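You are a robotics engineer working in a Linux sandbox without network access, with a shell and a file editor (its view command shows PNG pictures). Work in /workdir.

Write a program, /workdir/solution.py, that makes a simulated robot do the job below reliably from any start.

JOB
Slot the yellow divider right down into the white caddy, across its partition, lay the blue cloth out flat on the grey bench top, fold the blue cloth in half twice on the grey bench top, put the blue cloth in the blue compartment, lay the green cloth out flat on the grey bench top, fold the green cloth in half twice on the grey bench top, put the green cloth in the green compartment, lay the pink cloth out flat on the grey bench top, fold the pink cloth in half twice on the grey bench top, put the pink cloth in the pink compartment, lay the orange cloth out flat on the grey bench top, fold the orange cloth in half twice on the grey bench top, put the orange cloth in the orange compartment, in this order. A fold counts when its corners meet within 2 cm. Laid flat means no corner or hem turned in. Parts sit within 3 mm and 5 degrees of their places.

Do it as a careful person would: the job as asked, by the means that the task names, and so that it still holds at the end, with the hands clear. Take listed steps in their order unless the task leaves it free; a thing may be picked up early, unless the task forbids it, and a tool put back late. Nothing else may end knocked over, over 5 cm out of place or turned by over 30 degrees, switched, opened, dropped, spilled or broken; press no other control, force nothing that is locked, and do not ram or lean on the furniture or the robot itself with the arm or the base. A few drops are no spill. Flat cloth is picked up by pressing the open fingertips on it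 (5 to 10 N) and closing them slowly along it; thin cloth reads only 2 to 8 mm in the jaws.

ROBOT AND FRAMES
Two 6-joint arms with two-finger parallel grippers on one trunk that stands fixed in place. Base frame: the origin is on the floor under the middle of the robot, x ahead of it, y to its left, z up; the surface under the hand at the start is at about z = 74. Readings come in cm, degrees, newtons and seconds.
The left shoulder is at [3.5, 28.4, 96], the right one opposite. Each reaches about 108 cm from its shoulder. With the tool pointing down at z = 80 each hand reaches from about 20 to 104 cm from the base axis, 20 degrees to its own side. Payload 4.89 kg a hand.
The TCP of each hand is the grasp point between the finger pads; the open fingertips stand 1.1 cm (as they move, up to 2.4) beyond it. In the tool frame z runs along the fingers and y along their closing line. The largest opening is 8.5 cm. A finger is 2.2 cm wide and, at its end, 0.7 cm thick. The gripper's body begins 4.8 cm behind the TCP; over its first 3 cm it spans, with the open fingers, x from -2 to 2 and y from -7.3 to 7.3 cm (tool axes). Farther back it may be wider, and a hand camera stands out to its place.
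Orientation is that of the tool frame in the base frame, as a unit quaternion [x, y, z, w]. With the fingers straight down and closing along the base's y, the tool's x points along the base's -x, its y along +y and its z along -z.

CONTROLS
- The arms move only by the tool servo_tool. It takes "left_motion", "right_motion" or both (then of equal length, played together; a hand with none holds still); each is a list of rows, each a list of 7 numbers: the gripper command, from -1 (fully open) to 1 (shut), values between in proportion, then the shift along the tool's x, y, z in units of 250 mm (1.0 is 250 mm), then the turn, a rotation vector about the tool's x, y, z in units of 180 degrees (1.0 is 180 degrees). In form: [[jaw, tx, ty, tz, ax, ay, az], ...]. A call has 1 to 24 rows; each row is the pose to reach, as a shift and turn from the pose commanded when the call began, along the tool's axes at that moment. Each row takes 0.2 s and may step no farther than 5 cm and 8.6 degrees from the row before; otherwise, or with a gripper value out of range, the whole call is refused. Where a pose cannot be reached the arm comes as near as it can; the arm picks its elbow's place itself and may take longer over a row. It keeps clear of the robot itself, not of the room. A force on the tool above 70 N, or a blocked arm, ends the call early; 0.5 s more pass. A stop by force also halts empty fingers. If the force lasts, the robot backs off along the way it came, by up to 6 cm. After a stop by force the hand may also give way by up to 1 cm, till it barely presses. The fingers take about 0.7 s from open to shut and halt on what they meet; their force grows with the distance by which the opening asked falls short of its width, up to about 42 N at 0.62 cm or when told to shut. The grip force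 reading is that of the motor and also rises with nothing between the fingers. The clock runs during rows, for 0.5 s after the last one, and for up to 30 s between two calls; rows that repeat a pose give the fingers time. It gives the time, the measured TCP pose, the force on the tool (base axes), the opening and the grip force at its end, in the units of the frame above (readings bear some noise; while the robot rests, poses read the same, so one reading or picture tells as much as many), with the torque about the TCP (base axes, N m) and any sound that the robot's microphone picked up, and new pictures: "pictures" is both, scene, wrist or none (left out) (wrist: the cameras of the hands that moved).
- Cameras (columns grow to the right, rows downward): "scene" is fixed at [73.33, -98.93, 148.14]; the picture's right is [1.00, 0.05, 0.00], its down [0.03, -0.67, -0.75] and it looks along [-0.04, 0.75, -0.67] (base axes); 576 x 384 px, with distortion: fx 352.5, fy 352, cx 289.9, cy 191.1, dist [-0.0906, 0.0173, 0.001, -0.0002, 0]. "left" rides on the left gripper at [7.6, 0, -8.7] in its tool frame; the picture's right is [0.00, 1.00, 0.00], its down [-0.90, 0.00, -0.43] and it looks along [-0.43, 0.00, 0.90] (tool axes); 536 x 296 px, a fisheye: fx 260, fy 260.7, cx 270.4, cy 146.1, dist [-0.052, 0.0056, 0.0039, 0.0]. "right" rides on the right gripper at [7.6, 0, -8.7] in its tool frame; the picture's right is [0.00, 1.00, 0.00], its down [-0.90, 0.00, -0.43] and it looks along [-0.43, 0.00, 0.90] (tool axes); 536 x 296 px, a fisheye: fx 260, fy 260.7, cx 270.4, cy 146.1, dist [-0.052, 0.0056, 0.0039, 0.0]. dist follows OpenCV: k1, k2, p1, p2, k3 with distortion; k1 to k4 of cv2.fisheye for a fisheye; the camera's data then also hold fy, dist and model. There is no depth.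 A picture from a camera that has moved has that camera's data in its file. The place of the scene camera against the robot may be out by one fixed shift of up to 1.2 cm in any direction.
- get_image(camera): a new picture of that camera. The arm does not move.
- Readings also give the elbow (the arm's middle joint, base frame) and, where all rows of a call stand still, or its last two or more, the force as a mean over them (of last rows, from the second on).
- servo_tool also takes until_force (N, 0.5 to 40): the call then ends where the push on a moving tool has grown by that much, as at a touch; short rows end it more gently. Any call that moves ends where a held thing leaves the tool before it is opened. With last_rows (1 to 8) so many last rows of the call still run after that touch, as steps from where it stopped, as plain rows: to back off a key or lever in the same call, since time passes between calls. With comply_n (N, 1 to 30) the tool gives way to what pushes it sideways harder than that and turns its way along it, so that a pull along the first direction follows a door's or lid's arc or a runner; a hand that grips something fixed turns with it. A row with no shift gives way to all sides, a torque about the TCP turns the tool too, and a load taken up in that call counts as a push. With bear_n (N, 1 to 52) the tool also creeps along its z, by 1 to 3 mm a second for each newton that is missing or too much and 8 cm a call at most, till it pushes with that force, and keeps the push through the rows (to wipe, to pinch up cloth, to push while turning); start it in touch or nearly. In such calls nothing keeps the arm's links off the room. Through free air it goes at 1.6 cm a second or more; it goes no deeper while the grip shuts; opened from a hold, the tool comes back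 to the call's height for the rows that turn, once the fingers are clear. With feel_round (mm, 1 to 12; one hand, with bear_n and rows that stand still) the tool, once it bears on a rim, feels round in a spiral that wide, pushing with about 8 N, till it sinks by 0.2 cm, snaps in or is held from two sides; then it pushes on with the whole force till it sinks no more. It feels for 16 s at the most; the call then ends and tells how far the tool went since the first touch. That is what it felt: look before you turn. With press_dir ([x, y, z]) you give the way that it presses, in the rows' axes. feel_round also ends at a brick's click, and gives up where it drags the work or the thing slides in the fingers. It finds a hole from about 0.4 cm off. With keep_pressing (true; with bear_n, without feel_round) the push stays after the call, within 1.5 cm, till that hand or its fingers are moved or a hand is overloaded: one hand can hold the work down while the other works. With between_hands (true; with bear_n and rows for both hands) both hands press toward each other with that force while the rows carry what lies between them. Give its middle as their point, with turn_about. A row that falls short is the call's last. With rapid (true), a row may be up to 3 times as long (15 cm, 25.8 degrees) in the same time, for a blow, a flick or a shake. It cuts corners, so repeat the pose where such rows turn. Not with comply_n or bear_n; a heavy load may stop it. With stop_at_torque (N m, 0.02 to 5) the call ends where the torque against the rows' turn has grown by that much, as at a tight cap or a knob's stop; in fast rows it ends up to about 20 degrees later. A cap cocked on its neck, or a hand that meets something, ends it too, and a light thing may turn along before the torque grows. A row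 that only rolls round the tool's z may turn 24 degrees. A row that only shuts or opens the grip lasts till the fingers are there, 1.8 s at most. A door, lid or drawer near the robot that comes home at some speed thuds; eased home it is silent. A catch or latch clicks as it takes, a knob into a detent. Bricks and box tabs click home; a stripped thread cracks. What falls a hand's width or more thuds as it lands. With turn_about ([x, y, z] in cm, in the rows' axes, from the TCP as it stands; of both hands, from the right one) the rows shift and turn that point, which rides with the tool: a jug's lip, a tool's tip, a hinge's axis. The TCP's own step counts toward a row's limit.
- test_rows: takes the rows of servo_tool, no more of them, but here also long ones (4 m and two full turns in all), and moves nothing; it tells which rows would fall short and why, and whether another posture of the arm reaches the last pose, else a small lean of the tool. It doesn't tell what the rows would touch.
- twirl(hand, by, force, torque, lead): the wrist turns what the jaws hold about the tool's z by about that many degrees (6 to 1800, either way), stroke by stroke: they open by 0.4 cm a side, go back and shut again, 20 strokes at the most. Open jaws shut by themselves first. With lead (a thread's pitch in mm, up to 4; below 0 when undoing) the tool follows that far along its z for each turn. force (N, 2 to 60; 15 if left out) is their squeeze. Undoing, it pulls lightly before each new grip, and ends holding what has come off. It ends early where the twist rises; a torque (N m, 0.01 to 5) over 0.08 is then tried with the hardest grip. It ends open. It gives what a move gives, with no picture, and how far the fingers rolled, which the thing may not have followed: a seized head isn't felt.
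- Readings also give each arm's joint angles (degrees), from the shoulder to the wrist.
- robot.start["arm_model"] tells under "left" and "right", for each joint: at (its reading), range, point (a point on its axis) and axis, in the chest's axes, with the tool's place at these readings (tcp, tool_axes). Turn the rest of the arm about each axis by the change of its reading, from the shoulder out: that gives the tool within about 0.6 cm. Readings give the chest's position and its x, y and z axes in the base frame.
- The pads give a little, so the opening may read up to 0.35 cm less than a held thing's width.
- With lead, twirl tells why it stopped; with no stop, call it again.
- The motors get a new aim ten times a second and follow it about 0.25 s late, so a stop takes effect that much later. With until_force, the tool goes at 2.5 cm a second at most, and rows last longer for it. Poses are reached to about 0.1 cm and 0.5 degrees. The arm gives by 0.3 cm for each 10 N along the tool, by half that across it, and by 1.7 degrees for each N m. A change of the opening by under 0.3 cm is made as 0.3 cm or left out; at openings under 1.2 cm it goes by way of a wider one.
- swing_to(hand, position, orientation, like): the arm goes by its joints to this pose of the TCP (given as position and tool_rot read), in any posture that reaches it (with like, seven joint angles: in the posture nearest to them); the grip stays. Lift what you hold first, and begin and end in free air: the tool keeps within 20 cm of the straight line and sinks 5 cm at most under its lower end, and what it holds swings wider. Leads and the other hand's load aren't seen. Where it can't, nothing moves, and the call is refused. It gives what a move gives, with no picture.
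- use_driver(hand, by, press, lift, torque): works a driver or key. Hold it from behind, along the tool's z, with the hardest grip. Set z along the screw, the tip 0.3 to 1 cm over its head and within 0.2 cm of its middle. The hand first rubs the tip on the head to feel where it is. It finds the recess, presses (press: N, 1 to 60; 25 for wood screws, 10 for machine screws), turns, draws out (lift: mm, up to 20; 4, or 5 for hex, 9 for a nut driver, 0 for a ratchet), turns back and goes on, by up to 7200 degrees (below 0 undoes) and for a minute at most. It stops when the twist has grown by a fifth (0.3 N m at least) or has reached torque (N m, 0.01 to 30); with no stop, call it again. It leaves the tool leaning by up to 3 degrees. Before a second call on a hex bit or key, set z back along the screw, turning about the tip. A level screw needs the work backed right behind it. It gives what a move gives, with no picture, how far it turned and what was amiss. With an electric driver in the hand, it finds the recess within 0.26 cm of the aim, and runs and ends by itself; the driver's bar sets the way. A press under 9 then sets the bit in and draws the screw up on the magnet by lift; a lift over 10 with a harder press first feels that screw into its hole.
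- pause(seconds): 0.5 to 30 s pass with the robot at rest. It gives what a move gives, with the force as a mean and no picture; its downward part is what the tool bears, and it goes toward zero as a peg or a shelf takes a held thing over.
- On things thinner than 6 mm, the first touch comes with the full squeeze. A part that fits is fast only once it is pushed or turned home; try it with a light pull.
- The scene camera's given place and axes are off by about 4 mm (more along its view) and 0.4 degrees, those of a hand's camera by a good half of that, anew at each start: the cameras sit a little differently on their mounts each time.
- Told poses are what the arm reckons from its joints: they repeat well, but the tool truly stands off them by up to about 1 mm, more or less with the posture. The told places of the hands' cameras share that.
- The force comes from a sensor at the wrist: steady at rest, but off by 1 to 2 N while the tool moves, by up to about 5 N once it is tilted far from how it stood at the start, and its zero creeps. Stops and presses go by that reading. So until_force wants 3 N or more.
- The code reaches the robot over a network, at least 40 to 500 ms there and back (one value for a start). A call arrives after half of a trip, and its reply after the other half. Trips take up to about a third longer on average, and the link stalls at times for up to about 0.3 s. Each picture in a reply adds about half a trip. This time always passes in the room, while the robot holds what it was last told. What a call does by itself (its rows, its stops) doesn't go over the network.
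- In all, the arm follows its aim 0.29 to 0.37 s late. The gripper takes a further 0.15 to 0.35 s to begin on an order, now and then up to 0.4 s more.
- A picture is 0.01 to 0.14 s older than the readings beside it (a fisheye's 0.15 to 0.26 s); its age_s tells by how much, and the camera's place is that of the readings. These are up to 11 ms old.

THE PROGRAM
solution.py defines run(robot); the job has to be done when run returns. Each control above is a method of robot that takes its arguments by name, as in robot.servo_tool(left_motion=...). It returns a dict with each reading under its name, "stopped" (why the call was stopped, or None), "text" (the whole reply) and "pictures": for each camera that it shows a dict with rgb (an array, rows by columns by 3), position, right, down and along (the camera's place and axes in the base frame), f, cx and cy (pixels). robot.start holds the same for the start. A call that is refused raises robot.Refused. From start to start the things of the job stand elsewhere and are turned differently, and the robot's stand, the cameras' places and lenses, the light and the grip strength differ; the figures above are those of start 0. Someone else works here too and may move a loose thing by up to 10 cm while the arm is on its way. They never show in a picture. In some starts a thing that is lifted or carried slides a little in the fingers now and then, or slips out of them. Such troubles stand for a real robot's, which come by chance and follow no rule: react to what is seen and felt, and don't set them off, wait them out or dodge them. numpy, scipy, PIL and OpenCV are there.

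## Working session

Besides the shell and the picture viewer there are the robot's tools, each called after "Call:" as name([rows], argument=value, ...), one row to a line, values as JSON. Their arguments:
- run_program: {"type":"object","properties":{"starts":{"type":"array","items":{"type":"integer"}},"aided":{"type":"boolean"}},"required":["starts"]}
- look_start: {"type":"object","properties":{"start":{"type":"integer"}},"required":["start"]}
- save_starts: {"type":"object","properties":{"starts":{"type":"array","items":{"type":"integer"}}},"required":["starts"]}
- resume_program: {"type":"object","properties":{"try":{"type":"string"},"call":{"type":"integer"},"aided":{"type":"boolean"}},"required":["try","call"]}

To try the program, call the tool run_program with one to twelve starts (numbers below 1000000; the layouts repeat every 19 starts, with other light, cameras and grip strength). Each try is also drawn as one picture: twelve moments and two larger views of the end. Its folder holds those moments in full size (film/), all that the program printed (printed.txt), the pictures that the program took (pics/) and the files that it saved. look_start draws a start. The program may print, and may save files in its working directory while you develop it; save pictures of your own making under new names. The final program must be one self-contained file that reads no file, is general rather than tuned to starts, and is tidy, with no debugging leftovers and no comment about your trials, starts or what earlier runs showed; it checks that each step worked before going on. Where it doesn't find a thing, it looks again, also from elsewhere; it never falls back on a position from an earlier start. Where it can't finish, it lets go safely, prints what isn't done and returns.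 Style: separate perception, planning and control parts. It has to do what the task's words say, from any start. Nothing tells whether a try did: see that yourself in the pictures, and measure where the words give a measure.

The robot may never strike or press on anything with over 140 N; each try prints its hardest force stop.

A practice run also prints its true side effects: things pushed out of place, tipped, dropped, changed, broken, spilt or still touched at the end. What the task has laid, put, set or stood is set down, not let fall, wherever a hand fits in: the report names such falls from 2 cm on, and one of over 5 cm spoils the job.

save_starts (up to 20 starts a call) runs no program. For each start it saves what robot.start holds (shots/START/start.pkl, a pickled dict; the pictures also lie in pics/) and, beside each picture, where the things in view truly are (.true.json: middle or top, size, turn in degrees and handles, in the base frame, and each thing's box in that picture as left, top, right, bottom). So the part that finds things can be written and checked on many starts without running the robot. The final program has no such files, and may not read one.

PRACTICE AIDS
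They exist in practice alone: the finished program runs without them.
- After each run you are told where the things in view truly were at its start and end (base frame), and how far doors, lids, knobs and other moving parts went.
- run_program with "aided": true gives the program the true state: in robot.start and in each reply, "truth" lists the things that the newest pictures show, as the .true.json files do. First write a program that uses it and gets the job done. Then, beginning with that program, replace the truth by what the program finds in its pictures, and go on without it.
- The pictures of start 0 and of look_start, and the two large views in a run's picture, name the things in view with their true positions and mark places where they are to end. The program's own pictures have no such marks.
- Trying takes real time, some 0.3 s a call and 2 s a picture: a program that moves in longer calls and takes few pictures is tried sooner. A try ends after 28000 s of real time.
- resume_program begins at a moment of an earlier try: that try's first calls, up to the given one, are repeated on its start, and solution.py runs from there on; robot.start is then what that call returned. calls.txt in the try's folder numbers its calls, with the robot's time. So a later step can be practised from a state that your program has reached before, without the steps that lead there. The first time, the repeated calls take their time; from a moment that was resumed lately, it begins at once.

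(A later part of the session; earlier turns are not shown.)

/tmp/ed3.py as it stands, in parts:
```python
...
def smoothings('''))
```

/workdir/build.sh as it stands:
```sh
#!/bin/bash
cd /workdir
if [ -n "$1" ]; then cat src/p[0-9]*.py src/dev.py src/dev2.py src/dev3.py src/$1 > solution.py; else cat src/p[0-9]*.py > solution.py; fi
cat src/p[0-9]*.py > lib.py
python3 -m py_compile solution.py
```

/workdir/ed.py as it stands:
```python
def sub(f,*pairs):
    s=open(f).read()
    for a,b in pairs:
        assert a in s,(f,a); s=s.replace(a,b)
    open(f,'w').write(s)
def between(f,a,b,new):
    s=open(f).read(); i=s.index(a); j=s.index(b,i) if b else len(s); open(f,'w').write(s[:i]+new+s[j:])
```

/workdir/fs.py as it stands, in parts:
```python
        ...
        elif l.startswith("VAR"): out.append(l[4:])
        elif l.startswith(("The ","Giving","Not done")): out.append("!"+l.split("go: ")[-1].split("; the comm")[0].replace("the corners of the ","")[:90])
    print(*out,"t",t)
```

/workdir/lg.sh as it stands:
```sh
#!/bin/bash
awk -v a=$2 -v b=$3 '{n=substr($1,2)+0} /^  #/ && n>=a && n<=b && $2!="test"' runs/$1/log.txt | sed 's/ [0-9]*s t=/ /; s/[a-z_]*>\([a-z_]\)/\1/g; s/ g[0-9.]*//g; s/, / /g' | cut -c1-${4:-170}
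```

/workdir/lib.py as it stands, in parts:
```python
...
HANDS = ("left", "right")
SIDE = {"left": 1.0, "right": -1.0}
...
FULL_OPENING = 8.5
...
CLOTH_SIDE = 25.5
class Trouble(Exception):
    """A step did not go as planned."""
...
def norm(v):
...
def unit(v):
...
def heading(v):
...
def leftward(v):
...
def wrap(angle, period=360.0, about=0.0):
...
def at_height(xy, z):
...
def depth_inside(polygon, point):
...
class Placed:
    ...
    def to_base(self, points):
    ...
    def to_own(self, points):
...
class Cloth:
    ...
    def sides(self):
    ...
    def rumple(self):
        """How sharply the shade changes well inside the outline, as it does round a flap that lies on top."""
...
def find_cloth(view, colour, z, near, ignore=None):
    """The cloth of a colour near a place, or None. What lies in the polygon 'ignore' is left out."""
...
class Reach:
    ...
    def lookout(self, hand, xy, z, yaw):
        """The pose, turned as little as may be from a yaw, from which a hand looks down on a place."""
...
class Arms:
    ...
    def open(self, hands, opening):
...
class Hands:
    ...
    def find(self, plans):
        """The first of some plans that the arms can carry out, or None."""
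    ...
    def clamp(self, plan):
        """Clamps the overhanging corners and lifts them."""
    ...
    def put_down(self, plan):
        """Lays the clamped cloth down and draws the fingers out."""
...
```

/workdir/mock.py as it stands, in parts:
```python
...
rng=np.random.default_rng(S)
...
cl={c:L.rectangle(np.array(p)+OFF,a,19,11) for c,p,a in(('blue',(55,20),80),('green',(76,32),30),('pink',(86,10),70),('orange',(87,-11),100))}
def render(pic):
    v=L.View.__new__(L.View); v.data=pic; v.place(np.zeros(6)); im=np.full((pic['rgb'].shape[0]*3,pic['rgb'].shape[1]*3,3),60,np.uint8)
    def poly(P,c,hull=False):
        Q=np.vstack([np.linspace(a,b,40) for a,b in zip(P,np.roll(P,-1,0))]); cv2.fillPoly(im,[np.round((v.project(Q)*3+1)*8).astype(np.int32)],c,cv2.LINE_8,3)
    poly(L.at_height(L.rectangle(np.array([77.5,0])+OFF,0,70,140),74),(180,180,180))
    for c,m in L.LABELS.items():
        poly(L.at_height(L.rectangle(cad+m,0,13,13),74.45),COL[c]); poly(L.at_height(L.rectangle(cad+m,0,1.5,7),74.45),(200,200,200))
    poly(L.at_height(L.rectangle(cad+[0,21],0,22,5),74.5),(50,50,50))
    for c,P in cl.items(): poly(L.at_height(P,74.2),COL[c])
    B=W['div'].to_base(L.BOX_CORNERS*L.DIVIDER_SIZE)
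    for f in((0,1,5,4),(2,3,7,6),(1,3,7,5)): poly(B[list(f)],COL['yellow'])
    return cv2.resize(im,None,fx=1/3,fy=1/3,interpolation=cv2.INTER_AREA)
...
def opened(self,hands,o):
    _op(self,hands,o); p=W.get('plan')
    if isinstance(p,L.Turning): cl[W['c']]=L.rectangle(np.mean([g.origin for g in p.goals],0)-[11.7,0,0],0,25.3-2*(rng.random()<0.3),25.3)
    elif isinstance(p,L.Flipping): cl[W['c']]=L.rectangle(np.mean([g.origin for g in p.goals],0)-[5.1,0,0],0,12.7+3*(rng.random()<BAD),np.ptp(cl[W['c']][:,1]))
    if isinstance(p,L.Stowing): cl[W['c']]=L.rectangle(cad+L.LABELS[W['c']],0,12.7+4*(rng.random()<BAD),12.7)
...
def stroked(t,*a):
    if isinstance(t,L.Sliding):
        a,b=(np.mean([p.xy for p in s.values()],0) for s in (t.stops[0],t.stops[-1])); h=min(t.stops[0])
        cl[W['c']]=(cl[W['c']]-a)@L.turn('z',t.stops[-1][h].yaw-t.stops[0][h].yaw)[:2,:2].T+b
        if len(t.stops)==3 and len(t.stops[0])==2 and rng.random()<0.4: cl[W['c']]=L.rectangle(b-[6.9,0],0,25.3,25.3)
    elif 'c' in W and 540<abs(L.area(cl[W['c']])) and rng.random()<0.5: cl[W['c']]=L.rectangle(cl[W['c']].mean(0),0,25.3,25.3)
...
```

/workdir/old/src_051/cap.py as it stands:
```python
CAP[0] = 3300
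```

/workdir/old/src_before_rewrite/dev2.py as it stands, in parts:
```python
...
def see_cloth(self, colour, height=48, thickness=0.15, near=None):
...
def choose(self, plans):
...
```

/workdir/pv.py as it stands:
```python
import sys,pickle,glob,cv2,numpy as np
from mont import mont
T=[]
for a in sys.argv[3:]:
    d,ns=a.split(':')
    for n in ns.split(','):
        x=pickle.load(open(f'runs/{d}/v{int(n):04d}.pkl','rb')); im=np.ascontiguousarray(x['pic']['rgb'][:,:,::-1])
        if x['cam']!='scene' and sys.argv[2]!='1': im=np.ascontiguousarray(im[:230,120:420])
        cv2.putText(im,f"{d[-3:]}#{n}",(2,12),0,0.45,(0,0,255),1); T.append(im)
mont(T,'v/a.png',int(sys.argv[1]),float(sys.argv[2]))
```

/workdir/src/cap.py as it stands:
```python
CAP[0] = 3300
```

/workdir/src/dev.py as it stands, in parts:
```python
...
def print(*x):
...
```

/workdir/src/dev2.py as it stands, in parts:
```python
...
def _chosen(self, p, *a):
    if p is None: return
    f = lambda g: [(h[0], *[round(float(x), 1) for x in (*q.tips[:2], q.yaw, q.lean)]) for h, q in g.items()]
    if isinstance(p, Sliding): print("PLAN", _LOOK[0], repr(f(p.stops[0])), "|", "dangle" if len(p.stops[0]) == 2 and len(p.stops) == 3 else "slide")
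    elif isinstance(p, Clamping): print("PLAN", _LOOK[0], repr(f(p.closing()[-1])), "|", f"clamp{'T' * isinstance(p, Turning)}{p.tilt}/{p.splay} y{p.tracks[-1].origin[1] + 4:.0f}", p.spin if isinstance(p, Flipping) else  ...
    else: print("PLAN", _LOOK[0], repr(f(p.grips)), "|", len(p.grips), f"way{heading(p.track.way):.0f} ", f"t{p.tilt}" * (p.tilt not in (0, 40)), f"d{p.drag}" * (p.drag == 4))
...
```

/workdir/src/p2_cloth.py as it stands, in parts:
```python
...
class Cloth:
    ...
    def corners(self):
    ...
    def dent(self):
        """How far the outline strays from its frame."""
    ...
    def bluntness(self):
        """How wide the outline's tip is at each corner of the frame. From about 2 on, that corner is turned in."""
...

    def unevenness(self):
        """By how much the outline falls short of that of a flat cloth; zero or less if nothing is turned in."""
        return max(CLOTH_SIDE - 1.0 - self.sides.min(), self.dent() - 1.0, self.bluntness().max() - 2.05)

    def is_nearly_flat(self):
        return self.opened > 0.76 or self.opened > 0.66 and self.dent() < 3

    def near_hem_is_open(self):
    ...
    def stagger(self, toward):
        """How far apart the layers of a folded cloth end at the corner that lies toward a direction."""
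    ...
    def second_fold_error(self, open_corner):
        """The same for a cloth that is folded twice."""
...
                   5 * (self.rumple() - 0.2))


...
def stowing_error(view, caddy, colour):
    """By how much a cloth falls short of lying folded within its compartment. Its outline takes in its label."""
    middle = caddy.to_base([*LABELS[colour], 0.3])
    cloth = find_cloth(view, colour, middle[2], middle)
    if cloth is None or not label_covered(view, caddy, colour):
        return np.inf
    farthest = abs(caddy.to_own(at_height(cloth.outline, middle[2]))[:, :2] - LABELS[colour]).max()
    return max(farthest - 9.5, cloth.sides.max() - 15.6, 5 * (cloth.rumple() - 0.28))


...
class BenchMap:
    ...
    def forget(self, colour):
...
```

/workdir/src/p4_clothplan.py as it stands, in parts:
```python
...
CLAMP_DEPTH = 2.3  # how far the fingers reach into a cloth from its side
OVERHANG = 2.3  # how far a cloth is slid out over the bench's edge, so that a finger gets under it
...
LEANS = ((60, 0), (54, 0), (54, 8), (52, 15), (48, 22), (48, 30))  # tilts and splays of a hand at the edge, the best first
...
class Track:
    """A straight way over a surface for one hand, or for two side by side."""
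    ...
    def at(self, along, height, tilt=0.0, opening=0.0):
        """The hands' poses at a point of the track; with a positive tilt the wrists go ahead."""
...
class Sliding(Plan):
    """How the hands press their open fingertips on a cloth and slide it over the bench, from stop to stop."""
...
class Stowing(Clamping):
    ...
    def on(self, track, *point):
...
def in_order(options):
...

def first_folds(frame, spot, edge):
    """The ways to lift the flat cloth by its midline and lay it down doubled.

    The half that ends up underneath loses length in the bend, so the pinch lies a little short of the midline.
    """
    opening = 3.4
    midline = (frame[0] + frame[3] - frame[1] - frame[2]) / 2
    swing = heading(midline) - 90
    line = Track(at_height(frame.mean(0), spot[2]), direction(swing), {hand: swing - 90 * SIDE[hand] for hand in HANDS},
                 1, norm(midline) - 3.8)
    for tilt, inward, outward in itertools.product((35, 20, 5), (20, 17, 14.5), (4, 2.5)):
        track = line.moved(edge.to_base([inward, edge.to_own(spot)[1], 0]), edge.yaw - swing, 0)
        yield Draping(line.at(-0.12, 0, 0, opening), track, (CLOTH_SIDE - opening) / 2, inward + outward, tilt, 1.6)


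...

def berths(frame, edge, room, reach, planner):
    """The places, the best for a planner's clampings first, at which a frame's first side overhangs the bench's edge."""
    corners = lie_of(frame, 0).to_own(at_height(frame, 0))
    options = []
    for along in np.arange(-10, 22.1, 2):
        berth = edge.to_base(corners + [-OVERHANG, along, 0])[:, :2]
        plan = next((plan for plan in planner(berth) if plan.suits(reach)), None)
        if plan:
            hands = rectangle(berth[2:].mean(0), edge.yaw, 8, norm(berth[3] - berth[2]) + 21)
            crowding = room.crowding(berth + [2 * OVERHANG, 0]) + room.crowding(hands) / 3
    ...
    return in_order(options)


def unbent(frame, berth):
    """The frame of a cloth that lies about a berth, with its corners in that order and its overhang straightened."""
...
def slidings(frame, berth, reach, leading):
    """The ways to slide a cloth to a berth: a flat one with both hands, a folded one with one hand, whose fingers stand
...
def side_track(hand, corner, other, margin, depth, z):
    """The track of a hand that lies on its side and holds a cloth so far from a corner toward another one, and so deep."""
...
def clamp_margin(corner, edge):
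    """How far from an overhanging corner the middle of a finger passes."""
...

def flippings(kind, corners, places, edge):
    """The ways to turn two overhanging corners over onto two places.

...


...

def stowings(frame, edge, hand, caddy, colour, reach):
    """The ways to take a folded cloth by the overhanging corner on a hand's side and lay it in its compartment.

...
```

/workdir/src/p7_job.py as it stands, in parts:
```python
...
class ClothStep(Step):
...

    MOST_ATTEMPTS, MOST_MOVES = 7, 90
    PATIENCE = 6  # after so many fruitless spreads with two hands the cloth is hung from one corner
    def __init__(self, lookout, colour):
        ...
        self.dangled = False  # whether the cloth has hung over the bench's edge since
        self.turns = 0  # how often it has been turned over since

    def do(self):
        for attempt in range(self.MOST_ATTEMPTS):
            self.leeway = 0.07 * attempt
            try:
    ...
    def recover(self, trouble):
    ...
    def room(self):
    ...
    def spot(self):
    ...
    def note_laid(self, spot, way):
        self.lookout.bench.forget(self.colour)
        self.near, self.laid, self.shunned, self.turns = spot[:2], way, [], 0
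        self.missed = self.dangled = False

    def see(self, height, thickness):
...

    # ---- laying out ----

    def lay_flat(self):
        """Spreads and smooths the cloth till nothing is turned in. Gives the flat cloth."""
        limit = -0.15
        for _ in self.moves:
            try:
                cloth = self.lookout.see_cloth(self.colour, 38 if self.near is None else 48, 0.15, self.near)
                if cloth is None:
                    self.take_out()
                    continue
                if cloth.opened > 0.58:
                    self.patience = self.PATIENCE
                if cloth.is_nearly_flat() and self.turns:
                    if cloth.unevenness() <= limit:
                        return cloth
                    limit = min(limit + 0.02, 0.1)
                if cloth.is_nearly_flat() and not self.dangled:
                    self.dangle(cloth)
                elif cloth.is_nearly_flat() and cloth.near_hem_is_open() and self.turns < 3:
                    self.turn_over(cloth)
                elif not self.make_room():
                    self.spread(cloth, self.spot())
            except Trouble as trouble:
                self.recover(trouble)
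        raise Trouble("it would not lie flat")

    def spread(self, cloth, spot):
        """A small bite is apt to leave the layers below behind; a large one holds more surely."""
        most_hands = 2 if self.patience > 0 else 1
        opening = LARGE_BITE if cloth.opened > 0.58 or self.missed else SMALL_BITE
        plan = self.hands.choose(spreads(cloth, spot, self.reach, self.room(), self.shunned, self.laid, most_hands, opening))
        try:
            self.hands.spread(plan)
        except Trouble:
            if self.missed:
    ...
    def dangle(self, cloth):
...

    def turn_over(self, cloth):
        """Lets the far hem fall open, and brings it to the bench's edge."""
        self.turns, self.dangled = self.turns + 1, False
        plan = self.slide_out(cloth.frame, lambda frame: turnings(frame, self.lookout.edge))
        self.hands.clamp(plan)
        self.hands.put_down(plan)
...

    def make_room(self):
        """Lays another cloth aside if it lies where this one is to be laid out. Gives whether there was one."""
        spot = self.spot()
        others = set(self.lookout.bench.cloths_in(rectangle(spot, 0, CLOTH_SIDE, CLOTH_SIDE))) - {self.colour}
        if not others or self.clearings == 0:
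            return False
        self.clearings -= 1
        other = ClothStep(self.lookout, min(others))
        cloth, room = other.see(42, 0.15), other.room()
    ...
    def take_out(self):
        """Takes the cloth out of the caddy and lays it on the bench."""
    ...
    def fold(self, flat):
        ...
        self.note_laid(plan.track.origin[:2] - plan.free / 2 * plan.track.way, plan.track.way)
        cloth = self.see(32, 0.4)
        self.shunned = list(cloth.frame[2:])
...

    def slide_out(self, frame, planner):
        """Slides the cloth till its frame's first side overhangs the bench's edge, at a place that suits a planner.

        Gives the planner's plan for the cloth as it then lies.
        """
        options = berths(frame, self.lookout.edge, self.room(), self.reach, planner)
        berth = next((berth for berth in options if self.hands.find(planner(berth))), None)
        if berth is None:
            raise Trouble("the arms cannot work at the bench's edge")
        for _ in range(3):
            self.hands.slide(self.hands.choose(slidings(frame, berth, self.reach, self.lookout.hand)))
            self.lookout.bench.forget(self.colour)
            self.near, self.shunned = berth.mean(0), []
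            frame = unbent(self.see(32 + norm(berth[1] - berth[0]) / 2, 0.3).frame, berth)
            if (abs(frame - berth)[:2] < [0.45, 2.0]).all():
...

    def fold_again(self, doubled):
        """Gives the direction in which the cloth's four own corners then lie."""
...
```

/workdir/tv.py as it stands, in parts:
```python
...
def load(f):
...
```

```bash
cd /workdir && cat > t40.py <<'EOF'
"""stows: turn, offset, rumple"""
import sys,glob
from tv import *
np.set_printoptions(precision=1,suppress=True)
for run in sys.argv[1:]:
  for d in sorted(glob.glob(f'runs/{run}_*')):
    for l in open(d+'/log.txt'):
        p=l.split()
        if l.startswith('PLAN'): plan=l.split('| ')[1].strip()[5:]
        if l.startswith('SEE') and p[3]=='1.0':
            x=load(f'{d}/v{int(p[1]):04d}.pkl'); t=x['truth'][p[2]+' cloth']; m=np.array(x['truth'][p[2]+' compartment']['top'])
            c=find_cloth(x['view'],p[2],74.7,m); C=np.array(t['own_corners']); e=np.array(t['centre'])
            print(run,d[-3:],p[2][0],p[1],plan,f"turn{wrap(heading(C.mean(0)-e)-45,90):+.0f} off{(e-m)[:2]} top{t['top_z']-74:.1f} max{norm(C[:,None,:2]-C[:,:2]).max():.1f} r{c.rumple():.2f} s{c.sides.max():.1f} far{abs(c.outline-m[:2]).max():.1f}")
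EOF
python3 t40.py 049 050 051; python3 t40.py 044 046 048 | grep "52/15\|48/\|54/8\|max[2-9]"; ./lg.sh 051_start250 210 222 | cut -c1-150
```

```text
049 213 b 105 54/0 y6 to59 turn+3 off[ 0.4 -0.3] top2.4 max1.6 r0.06 s13.3 far7.3
049 213 g 222 54/8 y2 to-123 turn+3 off[-0.1  0.4] top2.5 max1.9 r0.08 s13.6 far7.6
049 216 b 102 60/0 y6 to148 turn-1 off[0.  0.8] top2.4 max2.0 r0.15 s13.6 far7.2
049 216 g 216 60/0 y6 to-123 turn+4 off[-1.1 -0.8] top2.7 max2.1 r0.17 s14.6 far7.9
049 220 b 106 60/0 y0 to146 turn+0 off[0.1 0.1] top1.9 max0.6 r0.06 s13.0 far6.5
049 220 g 222 60/0 y0 to-123 turn+4 off[-0.1  0.3] top2.0 max1.4 r0.08 s13.2 far6.7
049 225 b 110 54/0 y5 to58 turn+2 off[ 0.1 -0.7] top2.1 max1.4 r0.06 s13.8 far7.4
049 225 g 262 54/0 y6 to-123 turn+17 off[-1.5  0.4] top3.3 max1.2 r0.11 s14.8 far7.9
049 225 p 356 54/0 y6 to146 turn+2 off[0.2 0.1] top1.8 max0.9 r0.09 s13.3 far7.1
050 209 b 124 60/0 y0 to146 turn+3 off[0.1 0.4] top1.9 max0.6 r0.09 s13.1 far6.7
050 216 b 124 60/0 y0 to146 turn+9 off[0.4 0.5] top2.2 max0.8 r0.05 s13.5 far7.0
050 218 b 126 54/0 y6 to56 turn+1 off[ 0.3 -0.5] top2.1 max1.0 r0.07 s13.7 far7.0
050 222 b 128 60/0 y4 to145 turn+4 off[-0.1  0.6] top1.9 max0.8 r0.09 s13.8 far7.4
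050 227 b 134 60/0 y-2 to146 turn+2 off[0.4 0.5] top1.9 max0.6 r0.07 s13.6 far7.4
051 249 b 126 60/0 y0 to56 turn+1 off[ 0.2 -0.3] top1.9 max1.2 r0.10 s13.3 far7.1
051 250 b 222 52/15 y4 to58 turn+19 off[ 1.6 -1.4] top4.8 max1.0 r0.10 s14.7 far8.3
051 250 g 402 52/15 y4 to-120 turn-8 off[-0.7 -0.2] top2.5 max5.9 r0.23 s14.3 far7.6
051 253 b 130 60/0 y10 to145 turn+5 off[0.3 0.3] top2.5 max1.5 r0.07 s13.3 far7.1
051 253 g 231 60/0 y10 to-125 turn+2 off[-0.2  0.1] top2.9 max0.6 r0.12 s13.3 far6.8
051 253 p 340 60/0 y10 to145 turn+2 off[0.3 0.5] top1.9 max0.4 r0.09 s13.7 far7.2
051 253 o 576 60/0 y10 to-120 turn+3 off[-0.4  0.2] top2.1 max1.2 r0.13 s13.7 far7.4
051 254 b 173 60/0 y0 to146 turn+3 off[0.4 0.3] top2.1 max1.3 r0.08 s13.7 far7.3
051 254 g 290 60/0 y0 to-125 turn-0 off[-0.4 -0.3] top2.0 max0.6 r0.09 s12.8 far6.7
051 260 b 132 60/0 y4 to146 turn+3 off[-0.1  0.3] top1.8 max0.6 r0.06 s13.1 far6.8
051 260 g 414 60/0 y4 to-124 turn+2 off[-0.3  0.3] top2.0 max0.9 r0.06 s13.2 far7.1
051 260 p 527 60/0 y4 to146 turn+5 off[0.2 0.4] top1.9 max0.7 r0.05 s13.6 far7.2
051 264 b 282 54/0 y4 to57 turn+1 off[ 1.5 -1. ] top2.2 max0.9 r0.07 s14.7 far8.4
046 218 b 112 54/8 y6 to57 turn+2 off[ 0.4 -0.6] top2.2 max0.9 r0.07 s13.8 far7.1
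046 218 g 394 54/8 y4 to-121 turn+4 off[-0.1  0.1] top2.3 max2.3 r0.10 s13.5 far7.4
046 226 g 426 54/0 y3 to-122 turn+2 off[-0.1  0.5] top2.6 max2.6 r0.11 s13.5 far7.0
046 227 g 196 60/0 y0 to-124 turn+5 off[-0.3  0. ] top1.9 max2.8 r0.06 s13.3 far7.2
048 209 b 108 60/0 y4 to147 turn+7 off[0.9 0.8] top2.7 max2.4 r0.23 s14.2 far7.6
048 212 b 120 52/15 y3 to58 turn+4 off[-0.3 -1.1] top2.7 max0.7 r0.09 s13.9 far7.8
  #210 lllook right
  #212 552.2 tfollow | r [26.48 -4.17 77.32] F[0.4 -0.6 -0.3] w7.25
  #213 555.0 sclamp | r [25.96 -0.53 74.46] F[0.6 -0.9 0.1] w7.25
  #214 557.5 cfollow | r [26.26 -2.05 76.07] F[0.8 0.7 3.5] w0.45
  #215 563.2 cfollow | r [36.26 -21.58 99.0] F[-0.6 0.8 0.1] w0.4
  #216 565.8 cfollow | r [40.12 -38.56 99.15] F[-1.1 0.4 0.0] w0.4
  #217 slook right
  #218 569.9 spfollow | r [45.59 -29.77 78.8] F[-0.7 0.3 0.3] w0.4
  #219 571.5 spopen | r [45.57 -29.77 78.96] F[-1.8 -1.05 3.94] w2.33
  #220 573.4 sput_down | r [47.47 -26.86 82.9] F[-1.3 -0.1 -0.4] w2.4
  #221 577.2 sllook_from | r [38.25 -29.12 93.59] F[-0.16 -0.24 -0.02] w8.53
  #222 slllook right
```

```bash
cd /workdir && cat > /tmp/e4.py <<'EOF'
from ed import *
between('src/p2_cloth.py','    def unevenness(self):','    def is_nearly_flat','''    def corner_faults(self):
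        """By how much each corner falls short of lying flat; zero or less if it isn't turned in."""
        gaps = np.array([-depth_inside(self.outline, corner) for corner in self.frame])
        return np.maximum(gaps - 1.0, (self.bluntness() - 2.05) / 2)

    def unevenness(self):
        """The same for the whole outline."""
        return max(3 * (CLOTH_SIDE - 1.0 - self.sides.min()), self.dent() - 1.0, *self.corner_faults())

''')
sub('src/p2_cloth.py',
('''        return max(self.sides.max() - CLOTH_SIDE / 2 - 0.68, self.stagger(open_corner) - 1.5, self.dent() - 1.35,
                   5 * (self.rumple() - 0.2))''',
'''        return max(abs(self.sides - CLOTH_SIDE / 2).max() - 1.05, self.stagger(open_corner) - 1.6, self.dent() - 1.45,
                   10 * (self.rumple() - 0.15))'''),
("5 * (cloth.rumple() - 0.28)","10 * (cloth.rumple() - 0.15)"))
between('src/p4_clothplan.py','def first_folds(','    opening = 3.4','''def smoothings(frame, k, reach):
    """The ways to stroke a corner out with the opening fingers: one holds the cloth, the other pushes on."""
    way = unit(frame[k] - frame[k - 2])
    options = []
    for hand, half in itertools.product(HANDS, (90, -90)):
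        yaw = wrap(heading(way) + half)
        track = Track(at_height(frame[k] - 6 * way, reach.bench_z), way, {hand: yaw})
        stops = [track.at(0.6 * (opening - 1.5), 0.2, -3.5, opening) for opening in np.linspace(1.5, FULL_OPENING, 4)]
        options.append((abs(yaw) - SIDE[hand] * way[1], Sliding(stops)))
    return in_order(options)


def first_folds(frame, spot, edge):
    """The ways to lift the flat cloth by its midline and lay it down doubled."""
''')
between('src/p4_clothplan.py','def flippings(','def stowings(','''def flippings(kind, corners, places, edge, aside=0.0):
    """The ways to turn two overhanging corners over onto two places, or a little aside of them.

    They slip on a little as the fingers open, so they are put down short.
    """
    depth, z = min(CLAMP_DEPTH, norm(corners[1] - corners[0]) / 2 - 3.75), edge.position[2]
    for (tilt, splay), spin in itertools.product(LEANS, (150, 140)):
        tracks, goals = [], []
        for hand, corner, place in zip(HANDS, corners, places + aside * max(1 - splay / 20, 0)):
            margin = clamp_margin(corner, edge)
            tracks.append(side_track(hand, corner, place, margin, depth, z))
            goals.append(side_track(hand, place, corner, margin + 0.15 + splay / 28, depth + 0.3, z))
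        yield kind(tracks, tilt, splay, goals, spin)


def turnings(frame, edge):
    places = edge.to_base(edge.to_own(at_height(frame[:2], 0)) * [0, 1, 0] + [CLOTH_SIDE + 3, 0, 0])
    return flippings(Turning, frame[:2], places[:, :2], edge)


def second_folds(frame, edge, open_side):
    """The upper layers are laid a little toward the open side, since they draw back from there as the cloth is put away."""
    return flippings(Flipping, frame[:2], frame[:1:-1], edge, 0.45 * open_side)


''')
sub('src/p4_clothplan.py',("line.at(-0.12, 0, 0, opening)","line.at(0, 0, 0, opening)"),
('''def berths(frame, edge''','''def squared(frame):
    """The frame of a flat cloth that has the same first side."""
    return np.vstack([frame[:2], frame[1::-1] + CLOTH_SIDE * leftward(unit(frame[1] - frame[0]))])


def berths(frame, edge'''))
between('src/p7_job.py','    def lay_flat(self):','    def spread(self, cloth','''    def lay_flat(self):
        """Works at the cloth till nothing is turned in. Gives the flat cloth."""
        limits = (min(checks ** 2 / 50 - 0.1, 1.3) for checks in itertools.count())
        for _ in self.moves:
            try:
                cloth = self.lookout.see_cloth(self.colour, 38 if self.near is None else 48, 0.15, self.near)
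                if cloth is None:
                    self.take_out()
                elif self.turns and cloth.is_nearly_flat() and cloth.unevenness() <= next(limits):
                    if cloth.unevenness() > 0.3:
                        print(f"A corner of the {self.colour} cloth stays creased.")
                    return cloth
                else:
                    self.flatten(cloth)
            except Trouble as trouble:
                self.recover(trouble)
        raise Trouble("it would not lie flat")

    def flatten(self, cloth):
        """Makes the one move that the cloth needs next."""
        if cloth.opened > 0.58:
            self.patience = self.PATIENCE
        if cloth.is_nearly_flat():
            if self.smoothings < self.turns and cloth.corner_faults().max() > 0.15:
                return self.smooth(cloth)
            if not self.dangled:
                return self.dangle(cloth)
            if cloth.near_hem_is_open() and self.turns < 3:
                return self.turn_over(cloth)
        if not self.make_room():
            self.spread(cloth, self.spot())

''')
between('src/p7_job.py','    def turn_over(self, cloth):','    def make_room(','''    def turn_over(self, cloth):
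        """Lets the far hem fall open, and brings it to the bench's edge."""
        self.turns, self.dangled = self.turns + 1, False
        frame, edge = squared(cloth.frame), self.lookout.edge
        berth = self.berth(frame, lambda frame: turnings(frame, edge))
        self.slide(frame, berth)
        plan = self.hands.choose(turnings(berth, edge))
        self.hands.clamp(plan)
        self.hands.put_down(plan)
        self.near = self.near + [OVERHANG + 3, 0]

    def smooth(self, cloth):
        self.smoothings = self.turns
        self.hands.slide(self.hands.choose(smoothings(cloth.frame, np.argmax(cloth.corner_faults()), self.reach)))

''')
between('src/p7_job.py','    def slide_out(self','    def fold_again(','''    def slide_out(self, frame, planner):
        """Slides the folded cloth to a berth. Gives a planner's plan for the cloth as it then lies."""
        berth = self.berth(frame, planner)
        for _ in range(3):
            self.slide(frame, berth)
            frame = unbent(self.see(32 + norm(berth[1] - berth[0]) / 2, 0.3).frame, berth)
            if (abs(frame - berth)[:2] < [0.45, 2.0]).all():
                return self.hands.choose(planner(frame))
        raise Trouble("it would not slide to the bench's edge")

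''')
sub('src/p7_job.py',
("    # ---- laying out ----",'''    def berth(self, frame, planner):
        """A place, fit for a planner's clamping, at which the first side of the cloth's frame overhangs the bench's edge."""
        for berth in berths(frame, self.lookout.edge, self.room(), self.reach, planner):
            if self.hands.find(planner(berth)):
                return berth
        raise Trouble("the arms cannot work at the bench's edge")

    def slide(self, frame, berth):
        self.hands.slide(self.hands.choose(slidings(frame, berth, self.reach, self.lookout.hand)))
        self.lookout.bench.forget(self.colour)
        self.near, self.shunned = berth.mean(0), []

    # ---- laying out ----'''),
("MOST_ATTEMPTS, MOST_MOVES = 7, 90","MOST_ATTEMPTS, MOST_MOVES = 8, 130"),
("        self.turns = 0  # how often it has been turned over since\n","        self.turns = 0  # how often it has been turned over since\n        self.smoothings = 0  # after how many of these turns a corner was last stroked out\n"),
("self.near, self.laid, self.shunned, self.turns = spot[:2], way, [], 0\n        self.missed = self.dangled = False","self.near, self.laid, self.shunned = spot[:2], way, []\n        self.missed = self.dangled = False\n        self.turns = self.smoothings = 0"),
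("self.leeway = 0.07 * attempt","self.leeway = 0.05 * attempt"),
("self.see(32 + norm(berth[1] - berth[0]) / 2, 0.3)","self.see(38, 0.3)"))
sub('src/dev2.py',('''"dangle" if len(p.stops[0]) == 2 and len(p.stops) == 3 else "slide"''','''"stroke" if len(p.stops) == 4 else "dangle" if len(p.stops[0]) == 2 and len(p.stops) == 3 else "slide"'''))
sub('fs.py',('("The ","Giving","Not done")','("The ","Giving","Not done","A corner")'),("<0.45","<1.4"))
EOF
PYTHONPATH=.:$PYTHONPATH python3 /tmp/e4.py; grep -c "fold>see>.*look right\|fold>.*look right" runs/051_start253/log.txt; ./lg.sh 051_start253 86 96 | cut -c1-150; python3 pv.py 3 0.8 051_start253:91,93,95
```

```text
0
  #86 222.5 fffollow | l [39.29 16.89 89.94] F[0.7 -0.3 -0.7] w0.21 | r [39.34 -4.75 90.07] F[1.4 1.3 -0.5] w0.23
  #87 226.3 flfollow | l [63.92 16.8 77.83] F[-0.2 -0.4 -1.2] w0.21 | r [63.97 -4.92 77.93] F[0.6 2.1 -1.5] w0.23
  #88 228.4 fflopen | l [63.91 16.8 77.83] F[-0.2 1.15 -0.87] w2.39 | r [63.95 -4.91 77.91] F[0.41 0.46 -1.72] w2.44
  #89 229.6 fflay | l [67.14 16.92 79.91] F[-0.2 1.4 -1.0] w2.39 | r [67.1 -4.89 79.89] F[-0.5 0.1 -1.8] w2.44
  #90 233.1 llook_from | l [46.25 49.99 104.06] F[-0.2 1.14 -0.74] w8.51 | r [57.11 11.32 95.65] F[0.19 -0.03 -1.0] w8.51
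  #91 lllook right
  #92 235.4 llook_from | r [58.18 11.62 100.62] F[0.05 0.13 -0.46] w8.51
  #93 lllook right
  #94 237.7 llook_from | r [58.15 11.06 105.67] F[0.14 -0.11 -0.22] w8.51
  #95 lllook right
```

View /workdir/v/a.png

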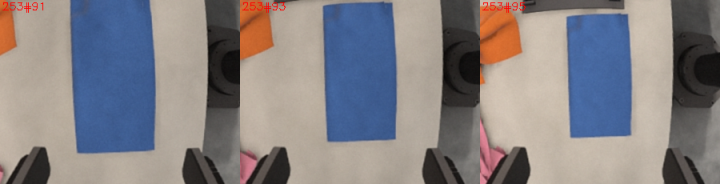

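```bash
cd /workdir && sed -i 's/cloth = self.see(32, 0.4)/cloth = self.see(42, 0.4)/' src/p7_job.py && cat > /tmp/e5.py <<'EOF'
from ed import *
sub('mock.py',("    elif isinstance(p,L.Flipping): cl","    if isinstance(p,L.Turning) and rng.random()<0.6: P=np.roll(cl[W['c']],rng.integers(4),0); W['nick']=(W['c'],P[0],P[0]+(P[1]-P[0])*0.11,P[0]+(P[3]-P[0])*0.11)\n    if type(p) is L.Flipping: cl"),
("    B=W['div']","    if W.get('nick'): poly(L.at_height(np.array(W['nick'][1:]),74.2),(180,180,180))\n    B=W['div']"),
("    if isinstance(t,L.Sliding):\n","    W['nick']=None\n    if len(t.stops)<4:\n"))
EOF
PYTHONPATH=.:$PYTHONPATH python3 /tmp/e5.py; echo "CAP[0] = 3900" > src/cap.py; ./build.sh cap.py; for l in 3 14 18; do timeout 500 python3 mock.py $l; tail -1 /tmp/mock/log.txt; grep "another go\|stroke" /tmp/mock/log.txt | cut -c1-120; done
```

```text
clock 936.6
The job is done.
PLAN 72 [('l', 50.7, 10.3, -45.1, 0.0)] | stroke
PLAN 160 [('r', 34.0, -6.3, -45.1, 0.0)] | stroke
PLAN 247 [('r', 50.7, -6.4, 45.0, -0.0)] | stroke
clock 1079.9
The job is done.
PLAN 165 [('l', 55.0, 18.3, 45.1, 0.0)] | stroke
PLAN 275 [('r', 70.9, 1.8, 42.7, 0.0)] | stroke
PLAN 305 [('l', 55.0, 18.4, 45.1, 0.0)] | stroke
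clock 1036.2
The job is done.
PLAN 73 [('r', 70.9, -12.2, 42.7, 0.0)] | stroke
PLAN 101 [('l', 55.0, 4.3, 45.1, 0.0)] | stroke
PLAN 190 [('r', 55.0, -8.3, -45.0, 0.0)] | stroke
PLAN 277 [('l', 71.8, 8.4, -45.1, 0.0)] | stroke
```

Call:
run_program(starts=[249,269,275,280,283,284], aided=true)

```text
start 249: the program ran to its end; ended at 1588 s after 556 calls; force stops 0; side effects: none; picture: runs/052_start249/film.png
truly, at the start (base frame, cm): yellow divider middle [59.0, -21.0, 77.2], turned -90.0 degrees; blue cloth middle [49.7, 20.2, 75.8], its own corners [[54.8, 21.9, 74.1], [47.1, 24.4, 74.1], [40.1, 11.2, 74.3], [60.0, 14.9, 74.1]], 36% lying open; grey bench top top [65.0, -12.7, 74.0], turned -90.0 degrees; blue compartment top [50.6, -33.6, 74.4], turned -90.0 degrees; green cloth middle [69.5, 30.8, 75.8], its own corners [[71.8, 30.5, 74.1], [69.8, 24.2, 74.3], [74.8, 31.1, 78.0], [73.5, 40.8, 74.1]], 22% lying open; green compartment top [50.6, -50.4, 74.4], turned -90.0 degrees; pink cloth middle [82.7, 11.2, 75.4], its own corners [[78.9, 18.1, 74.1], [79.5, 10.3, 74.1], [89.2, -0.2, 74.1], [80.2, 9.2, 75.0]], 22% lying open; pink compartment top [67.4, -33.6, 74.4], turned -90.0 degrees; orange cloth middle [81.2, -12.5, 75.5], its own corners [[79.2, -3.4, 74.1], [85.4, -11.4, 74.1], [86.0, -22.7, 74.5], [69.4, -9.6, 74.1]], 38% lying open; orange compartment top [67.4, -50.4, 74.4], turned -90.0 degrees; white cloth caddy middle [59.0, -42.0, 76.0], turned -90.0 degrees; divider stand middle [59.0, -21.0, 75.1], turned -90.0 degrees
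truly, at the end (base frame, cm): yellow divider middle [59.1, -42.0, 77.0], turned -90.0 degrees; blue cloth middle [50.9, -33.6, 74.8], its own corners [[56.9, -27.4, 75.1], [56.7, -27.4, 74.9], [56.8, -27.2, 74.5], [57.1, -28.1, 75.2]], 26% lying open; grey bench top top [65.0, -12.7, 74.0], turned -90.0 degrees; blue compartment top [50.9, -33.5, 74.4], turned -90.0 degrees; green cloth middle [50.5, -50.4, 74.8], its own corners [[44.7, -56.3, 75.5], [45.7, -55.4, 75.0], [44.8, -56.7, 74.7], [44.3, -56.4, 74.5]], 25% lying open; green compartment top [50.7, -50.3, 74.4], turned -90.0 degrees; pink cloth middle [67.2, -32.7, 74.9], its own corners [[61.2, -26.6, 74.6], [61.1, -27.1, 74.8], [61.5, -26.9, 75.4], [61.4, -26.3, 74.5]], 26% lying open; pink compartment top [67.6, -33.6, 74.4], turned -90.0 degrees; orange cloth middle [67.2, -50.4, 74.8], its own corners [[61.7, -57.2, 74.7], [61.3, -56.7, 74.6], [61.6, -56.5, 75.5], [61.6, -56.6, 74.8]], 27% lying open; orange compartment top [67.5, -50.4, 74.4], turned -90.0 degrees; white cloth caddy middle [59.2, -42.0, 76.0], turned -90.0 degrees; divider stand middle [59.0, -21.0, 75.1], turned -90.0 degrees

start 269: the program ran to its end; ended at 2031 s after 804 calls; force stops 0; side effects: none; picture: runs/052_start269/film.png
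truly, at the start (base frame, cm): yellow divider middle [49.0, -21.0, 77.2], turned -90.0 degrees; blue cloth middle [39.8, 20.2, 75.8], its own corners [[44.8, 21.9, 74.1], [37.1, 24.3, 74.1], [30.1, 11.2, 74.3], [50.0, 14.9, 74.1]], 36% lying open; grey bench top top [55.0, -12.7, 74.0], turned -90.0 degrees; blue compartment top [40.6, -33.6, 74.4], turned -90.0 degrees; green cloth middle [60.5, 28.4, 75.6], its own corners [[64.5, 20.8, 74.1], [68.3, 32.6, 75.7], [51.0, 37.6, 74.1], [49.9, 19.9, 76.7]], 46% lying open; green compartment top [40.6, -50.4, 74.4], turned -90.0 degrees; pink cloth middle [67.0, 11.3, 75.5], its own corners [[63.3, 19.5, 74.1], [63.6, 12.1, 74.1], [72.3, -0.2, 74.1], [75.3, 4.7, 74.8]], 24% lying open; pink compartment top [57.4, -33.6, 74.4], turned -90.0 degrees; orange cloth middle [71.2, -12.5, 75.5], its own corners [[69.2, -3.5, 74.1], [75.4, -11.4, 74.1], [76.0, -22.7, 74.5], [59.4, -9.6, 74.1]], 38% lying open; orange compartment top [57.4, -50.4, 74.4], turned -90.0 degrees; white cloth caddy middle [49.0, -42.0, 76.0], turned -90.0 degrees; divider stand middle [49.0, -21.0, 75.1], turned -90.0 degrees
truly, at the end (base frame, cm): yellow divider middle [48.7, -42.9, 77.0], turned -90.0 degrees; blue cloth middle [40.5, -35.0, 74.8], its own corners [[46.1, -28.0, 75.2], [45.8, -28.7, 74.9], [46.0, -28.6, 74.8], [46.3, -28.8, 75.3]], 27% lying open; grey bench top top [55.0, -12.7, 74.0], turned -90.0 degrees; blue compartment top [40.3, -34.4, 74.4], turned -90.0 degrees; green cloth middle [40.0, -50.8, 74.8], its own corners [[34.4, -57.7, 74.8], [35.4, -56.1, 74.5], [34.7, -56.4, 75.2], [35.8, -55.6, 75.3]], 27% lying open; green compartment top [40.2, -51.2, 74.4], turned -90.0 degrees; pink cloth middle [58.0, -33.7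, 75.2], its own corners [[51.2, -29.2, 74.7], [52.6, -29.6, 75.7], [51.0, -28.9, 74.5], [51.9, -31.3, 74.7]], 25% lying open; pink compartment top [57.1, -34.4, 74.4], turned -90.0 degrees; orange cloth middle [43.3, 3.9, 74.6], its own corners [[42.3, 15.0, 75.1], [36.7, 5.1, 74.4], [38.0, 6.6, 74.4], [42.4, 14.7, 74.8]], 35% lying open; orange compartment top [57.0, -51.2, 74.4], turned -90.0 degrees; divider stand middle [49.0, -21.0, 75.1], turned -90.0 degrees

start 275: the program ran to its end; ended at 1915 s after 658 calls; force stops 0; side effects: none; picture: runs/052_start275/film.png
truly, at the start (base frame, cm): yellow divider middle [54.0, -16.0, 77.2], turned -90.0 degrees; blue cloth middle [44.8, 25.2, 75.8], its own corners [[49.8, 26.9, 74.1], [42.1, 29.3, 74.1], [35.1, 16.2, 74.3], [55.0, 19.9, 74.1]], 36% lying open; grey bench top top [60.0, -7.7, 74.0], turned -90.0 degrees; blue compartment top [45.6, -28.6, 74.4], turned -90.0 degrees; green cloth middle [63.8, 36.5, 75.6], its own corners [[67.5, 36.3, 74.1], [65.3, 29.6, 74.3], [69.4, 35.0, 77.9], [67.6, 46.0, 74.1]], 23% lying open; green compartment top [45.6, -45.4, 74.4], turned -90.0 degrees; pink cloth middle [76.7, 16.8, 75.6], its own corners [[73.0, 23.8, 74.1], [71.7, 15.9, 74.1], [82.7, 5.8, 74.1], [85.5, 11.7, 75.4]], 24% lying open; pink compartment top [62.4, -28.6, 74.4], turned -90.0 degrees; orange cloth middle [76.2, -7.5, 75.5], its own corners [[74.2, 1.5, 74.1], [80.4, -6.4, 74.1], [81.0, -17.7, 74.5], [64.4, -4.6, 74.1]], 38% lying open; orange compartment top [62.4, -45.4, 74.4], turned -90.0 degrees; divider stand middle [54.0, -16.0, 75.1], turned -90.0 degrees; white cloth caddy middle [54.0, -37.0, 76.0], turned -90.0 degrees
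truly, at the end (base frame, cm): yellow divider middle [54.2, -36.8, 77.0], turned -91.0 degrees; blue cloth middle [46.4, -28.5, 74.8], its own corners [[51.6, -22.0, 74.7], [51.7, -21.9, 74.5], [52.0, -22.3, 75.5], [51.9, -22.4, 74.8]], 27% lying open; grey bench top top [60.0, -7.7, 74.0], turned -90.0 degrees; blue compartment top [45.9, -28.3, 74.4], turned -91.0 degrees; green cloth middle [45.5, -45.0, 74.9], its own corners [[39.2, -50.7, 74.5], [39.8, -50.8, 74.8], [39.6, -51.7, 75.1], [40.5, -50.3, 75.9]], 25% lying open; green compartment top [45.7, -45.1, 74.4], turned -91.0 degrees; pink cloth middle [51.3, 3.2, 75.3], its own corners [[45.3, 4.5, 74.1], [42.9, 4.1, 74.1], [56.8, 3.2, 74.1], [47.3, 0.7, 74.1]], 27% lying open; pink compartment top [62.7, -28.5, 74.4], turned -91.0 degrees; orange cloth middle [76.2, -7.5, 75.5], its own corners [[74.2, 1.5, 74.1], [80.4, -6.4, 74.1], [81.0, -17.7, 74.5], [64.5, -4.6, 74.1]], 38% lying open; orange compartment top [62.5, -45.3, 74.4], turned -91.0 degrees; divider stand middle [54.0, -16.0, 75.1], turned -90.0 degrees

start 280: the program ran to its end; ended at 1862 s after 727 calls; force stops 0; side effects: none; picture: runs/052_start280/film.png
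truly, at the start (base frame, cm): yellow divider middle [69.0, -16.0, 77.2], turned -90.0 degrees; blue cloth middle [59.7, 25.2, 75.8], its own corners [[64.8, 26.9, 74.1], [57.1, 29.4, 74.1], [50.1, 16.2, 74.3], [70.0, 19.9, 74.1]], 36% lying open; grey bench top top [75.0, -7.7, 74.0], turned -90.0 degrees; blue compartment top [60.6, -28.6, 74.4], turned -90.0 degrees; green cloth middle [87.5, 35.8, 75.5], its own corners [[91.3, 34.6, 74.1], [86.3, 28.5, 74.1], [93.6, 36.5, 76.9], [92.3, 46.1, 74.1]], 25% lying open; green compartment top [60.6, -45.4, 74.4], turned -90.0 degrees; pink cloth middle [89.5, 14.3, 75.3], its own corners [[85.5, 20.5, 74.1], [85.2, 12.4, 74.1], [95.4, 2.7, 74.2], [95.4, 10.5, 75.0]], 24% lying open; pink compartment top [77.4, -28.6, 74.4], turned -90.0 degrees; orange cloth middle [91.2, -7.5, 75.5], its own corners [[89.2, 1.6, 74.1], [95.4, -6.4, 74.1], [96.0, -17.7, 74.5], [79.4, -4.6, 74.1]], 38% lying open; orange compartment top [77.4, -45.4, 74.4], turned -90.0 degrees; white cloth caddy middle [69.0, -37.0, 76.0], turned -90.0 degrees; divider stand middle [69.0, -16.0, 75.1], turned -90.0 degrees
truly, at the end (base frame, cm): yellow divider middle [69.2, -36.9, 77.0], turned -90.0 degrees; blue cloth middle [60.9, -27.8, 74.8], its own corners [[54.3, -22.2, 75.2], [54.5, -22.2, 75.0], [54.4, -22.1, 74.5], [55.0, -22.3, 75.3]], 26% lying open; grey bench top top [75.0, -7.7, 74.0], turned -90.0 degrees; blue compartment top [60.8, -28.4, 74.4], turned -90.0 degrees; green cloth middle [60.6, -45.3, 74.8], its own corners [[54.4, -51.1, 75.8], [54.8, -50.5, 76.2], [54.3, -51.2, 74.8], [54.5, -51.0, 75.2]], 26% lying open; green compartment top [60.6, -45.2, 74.4], turned -90.0 degrees; pink cloth middle [77.6, -28.0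, 74.8], its own corners [[71.2, -22.2, 74.5], [71.3, -22.4, 74.7], [71.2, -22.0, 74.8], [71.8, -22.5, 75.0]], 26% lying open; pink compartment top [77.6, -28.5, 74.4], turned -90.0 degrees; orange cloth middle [77.1, -45.3, 74.8], its own corners [[71.5, -51.8, 74.8], [71.3, -51.6, 74.7], [71.2, -51.4, 74.9], [71.2, -51.4, 74.5]], 26% lying open; orange compartment top [77.4, -45.3, 74.4], turned -90.0 degrees; white cloth caddy middle [69.1, -36.8, 76.0], turned -90.0 degrees

start 283: the program ran to its end; ended at 2008 s after 770 calls; force stops 0; side effects: none; picture: runs/052_start283/film.png
truly, at the start (base frame, cm): yellow divider middle [54.0, -26.0, 77.2], turned -90.0 degrees; blue cloth middle [44.8, 15.2, 75.8], its own corners [[49.8, 16.9, 74.1], [42.1, 19.3, 74.1], [35.1, 6.2, 74.3], [55.0, 9.9, 74.1]], 36% lying open; grey bench top top [60.0, -17.7, 74.0], turned -90.0 degrees; blue compartment top [45.6, -38.6, 74.4], turned -90.0 degrees; green cloth middle [70.9, 23.4, 75.6], its own corners [[75.9, 22.5, 74.1], [68.7, 16.3, 74.1], [75.5, 20.4, 76.1], [79.1, 30.3, 74.1]], 25% lying open; green compartment top [45.6, -55.4, 74.4], turned -90.0 degrees; pink cloth middle [74.9, 4.0, 75.2], its own corners [[70.5, 10.0, 74.2], [66.8, 4.4, 74.1], [80.3, -7.6, 74.3], [82.1, -4.0, 74.2]], 28% lying open; pink compartment top [62.4, -38.6, 74.4], turned -90.0 degrees; orange cloth middle [76.2, -17.5, 75.5], its own corners [[74.2, -8.5, 74.1], [80.4, -16.4, 74.1], [81.0, -27.7, 74.5], [64.4, -14.6, 74.1]], 38% lying open; orange compartment top [62.4, -55.4, 74.4], turned -90.0 degrees; white cloth caddy middle [54.0, -47.0, 76.0], turned -90.0 degrees; divider stand middle [54.0, -26.0, 75.1], turned -90.0 degrees
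truly, at the end (base frame, cm): yellow divider middle [54.2, -47.0, 77.0], turned -91.0 degrees; blue cloth middle [46.0, -39.1, 75.0], its own corners [[51.1, -32.3, 75.1], [51.1, -32.5, 74.9], [51.1, -32.4, 74.7], [51.4, -33.2, 75.3]], 25% lying open; grey bench top top [60.0, -17.7, 74.0], turned -90.0 degrees; blue compartment top [45.8, -38.5, 74.4], turned -91.0 degrees; green cloth middle [46.7, -0.3, 74.2], its own corners [[34.6, -13.2, 74.1], [34.3, 12.5, 74.2], [59.5, 12.5, 74.5], [59.5, -12.5, 74.1]], 99% lying open; green compartment top [45.7, -55.3, 74.4], turned -91.0 degrees; pink cloth middle [75.0, 4.0, 75.1], its own corners [[70.5, 10.0, 74.2], [66.9, 4.6, 74.1], [80.3, -7.6, 74.3], [82.1, -4.1, 74.2]], 28% lying open; pink compartment top [62.6, -38.6, 74.4], turned -91.0 degrees; orange cloth middle [76.2, -17.5, 75.5], its own corners [[74.2, -8.5, 74.1], [80.4, -16.4, 74.1], [81.0, -27.7, 74.5], [64.5, -14.6, 74.1]], 38% lying open; orange compartment top [62.5, -55.4, 74.4], turned -91.0 degrees

start 284: the program ran to its end; ended at 1167 s after 407 calls; force stops 0; side effects: none; picture: runs/052_start284/film.png
truly, at the start (base frame, cm): yellow divider middle [69.0, -31.0, 77.2], turned -90.0 degrees; blue cloth middle [59.8, 10.2, 75.8], its own corners [[64.8, 11.9, 74.1], [57.1, 14.4, 74.1], [50.1, 1.2, 74.3], [70.0, 4.9, 74.1]], 36% lying open; grey bench top top [75.0, -22.7, 74.0], turned -90.0 degrees; blue compartment top [60.6, -43.6, 74.4], turned -90.0 degrees; green cloth middle [78.9, 21.3, 75.7], its own corners [[82.6, 21.0, 74.1], [79.7, 14.3, 74.1], [84.7, 22.3, 79.0], [82.0, 32.5, 74.1]], 26% lying open; green compartment top [60.6, -60.4, 74.4], turned -90.0 degrees; pink cloth middle [90.8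, 3.2, 75.5], its own corners [[84.7, 9.0, 74.5], [80.3, 3.9, 74.1], [98.4, -5.8, 74.1], [101.1, 4.2, 74.3]], 35% lying open; pink compartment top [77.4, -43.6, 74.4], turned -90.0 degrees; orange cloth middle [91.2, -22.5, 75.5], its own corners [[89.2, -13.4, 74.1], [95.4, -21.4, 74.1], [96.0, -32.7, 74.5], [79.5, -19.6, 74.1]], 38% lying open; orange compartment top [77.4, -60.4, 74.4], turned -90.0 degrees; white cloth caddy middle [69.0, -52.0, 76.0], turned -90.0 degrees; divider stand middle [69.0, -31.0, 75.1], turned -90.0 degrees
truly, at the end (base frame, cm): yellow divider middle [69.2, -51.9, 77.0], turned -90.0 degrees; blue cloth middle [60.9, -42.8, 74.8], its own corners [[54.3, -37.1, 75.0], [54.5, -37.1, 74.9], [54.6, -37.1, 74.5], [55.0, -37.0, 75.2]], 27% lying open; grey bench top top [75.0, -22.7, 74.0], turned -90.0 degrees; blue compartment top [60.8, -43.4, 74.4], turned -90.0 degrees; green cloth middle [60.2, -60.3, 74.8], its own corners [[54.1, -66.5, 74.5], [54.4, -66.5, 74.6], [54.6, -66.8, 74.8], [54.6, -66.2, 75.2]], 26% lying open; green compartment top [60.7, -60.2, 74.4], turned -90.0 degrees; pink cloth middle [78.1, -43.5, 75.1], its own corners [[71.3, -37.8, 75.0], [72.5, -37.7, 75.1], [71.7, -37.3, 74.5], [72.2, -37.6, 74.7]], 25% lying open; pink compartment top [77.6, -43.5, 74.4], turned -90.0 degrees; orange cloth middle [77.2, -60.4, 74.8], its own corners [[71.1, -66.1, 75.6], [71.1, -66.3, 75.5], [71.3, -66.4, 74.7], [70.9, -66.3, 74.5]], 27% lying open; orange compartment top [77.5, -60.3, 74.4], turned -90.0 degrees; white cloth caddy middle [69.1, -51.9, 76.0], turned -90.0 degrees; divider stand middle [69.0, -31.0, 75.1], turned -90.0 degrees
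```

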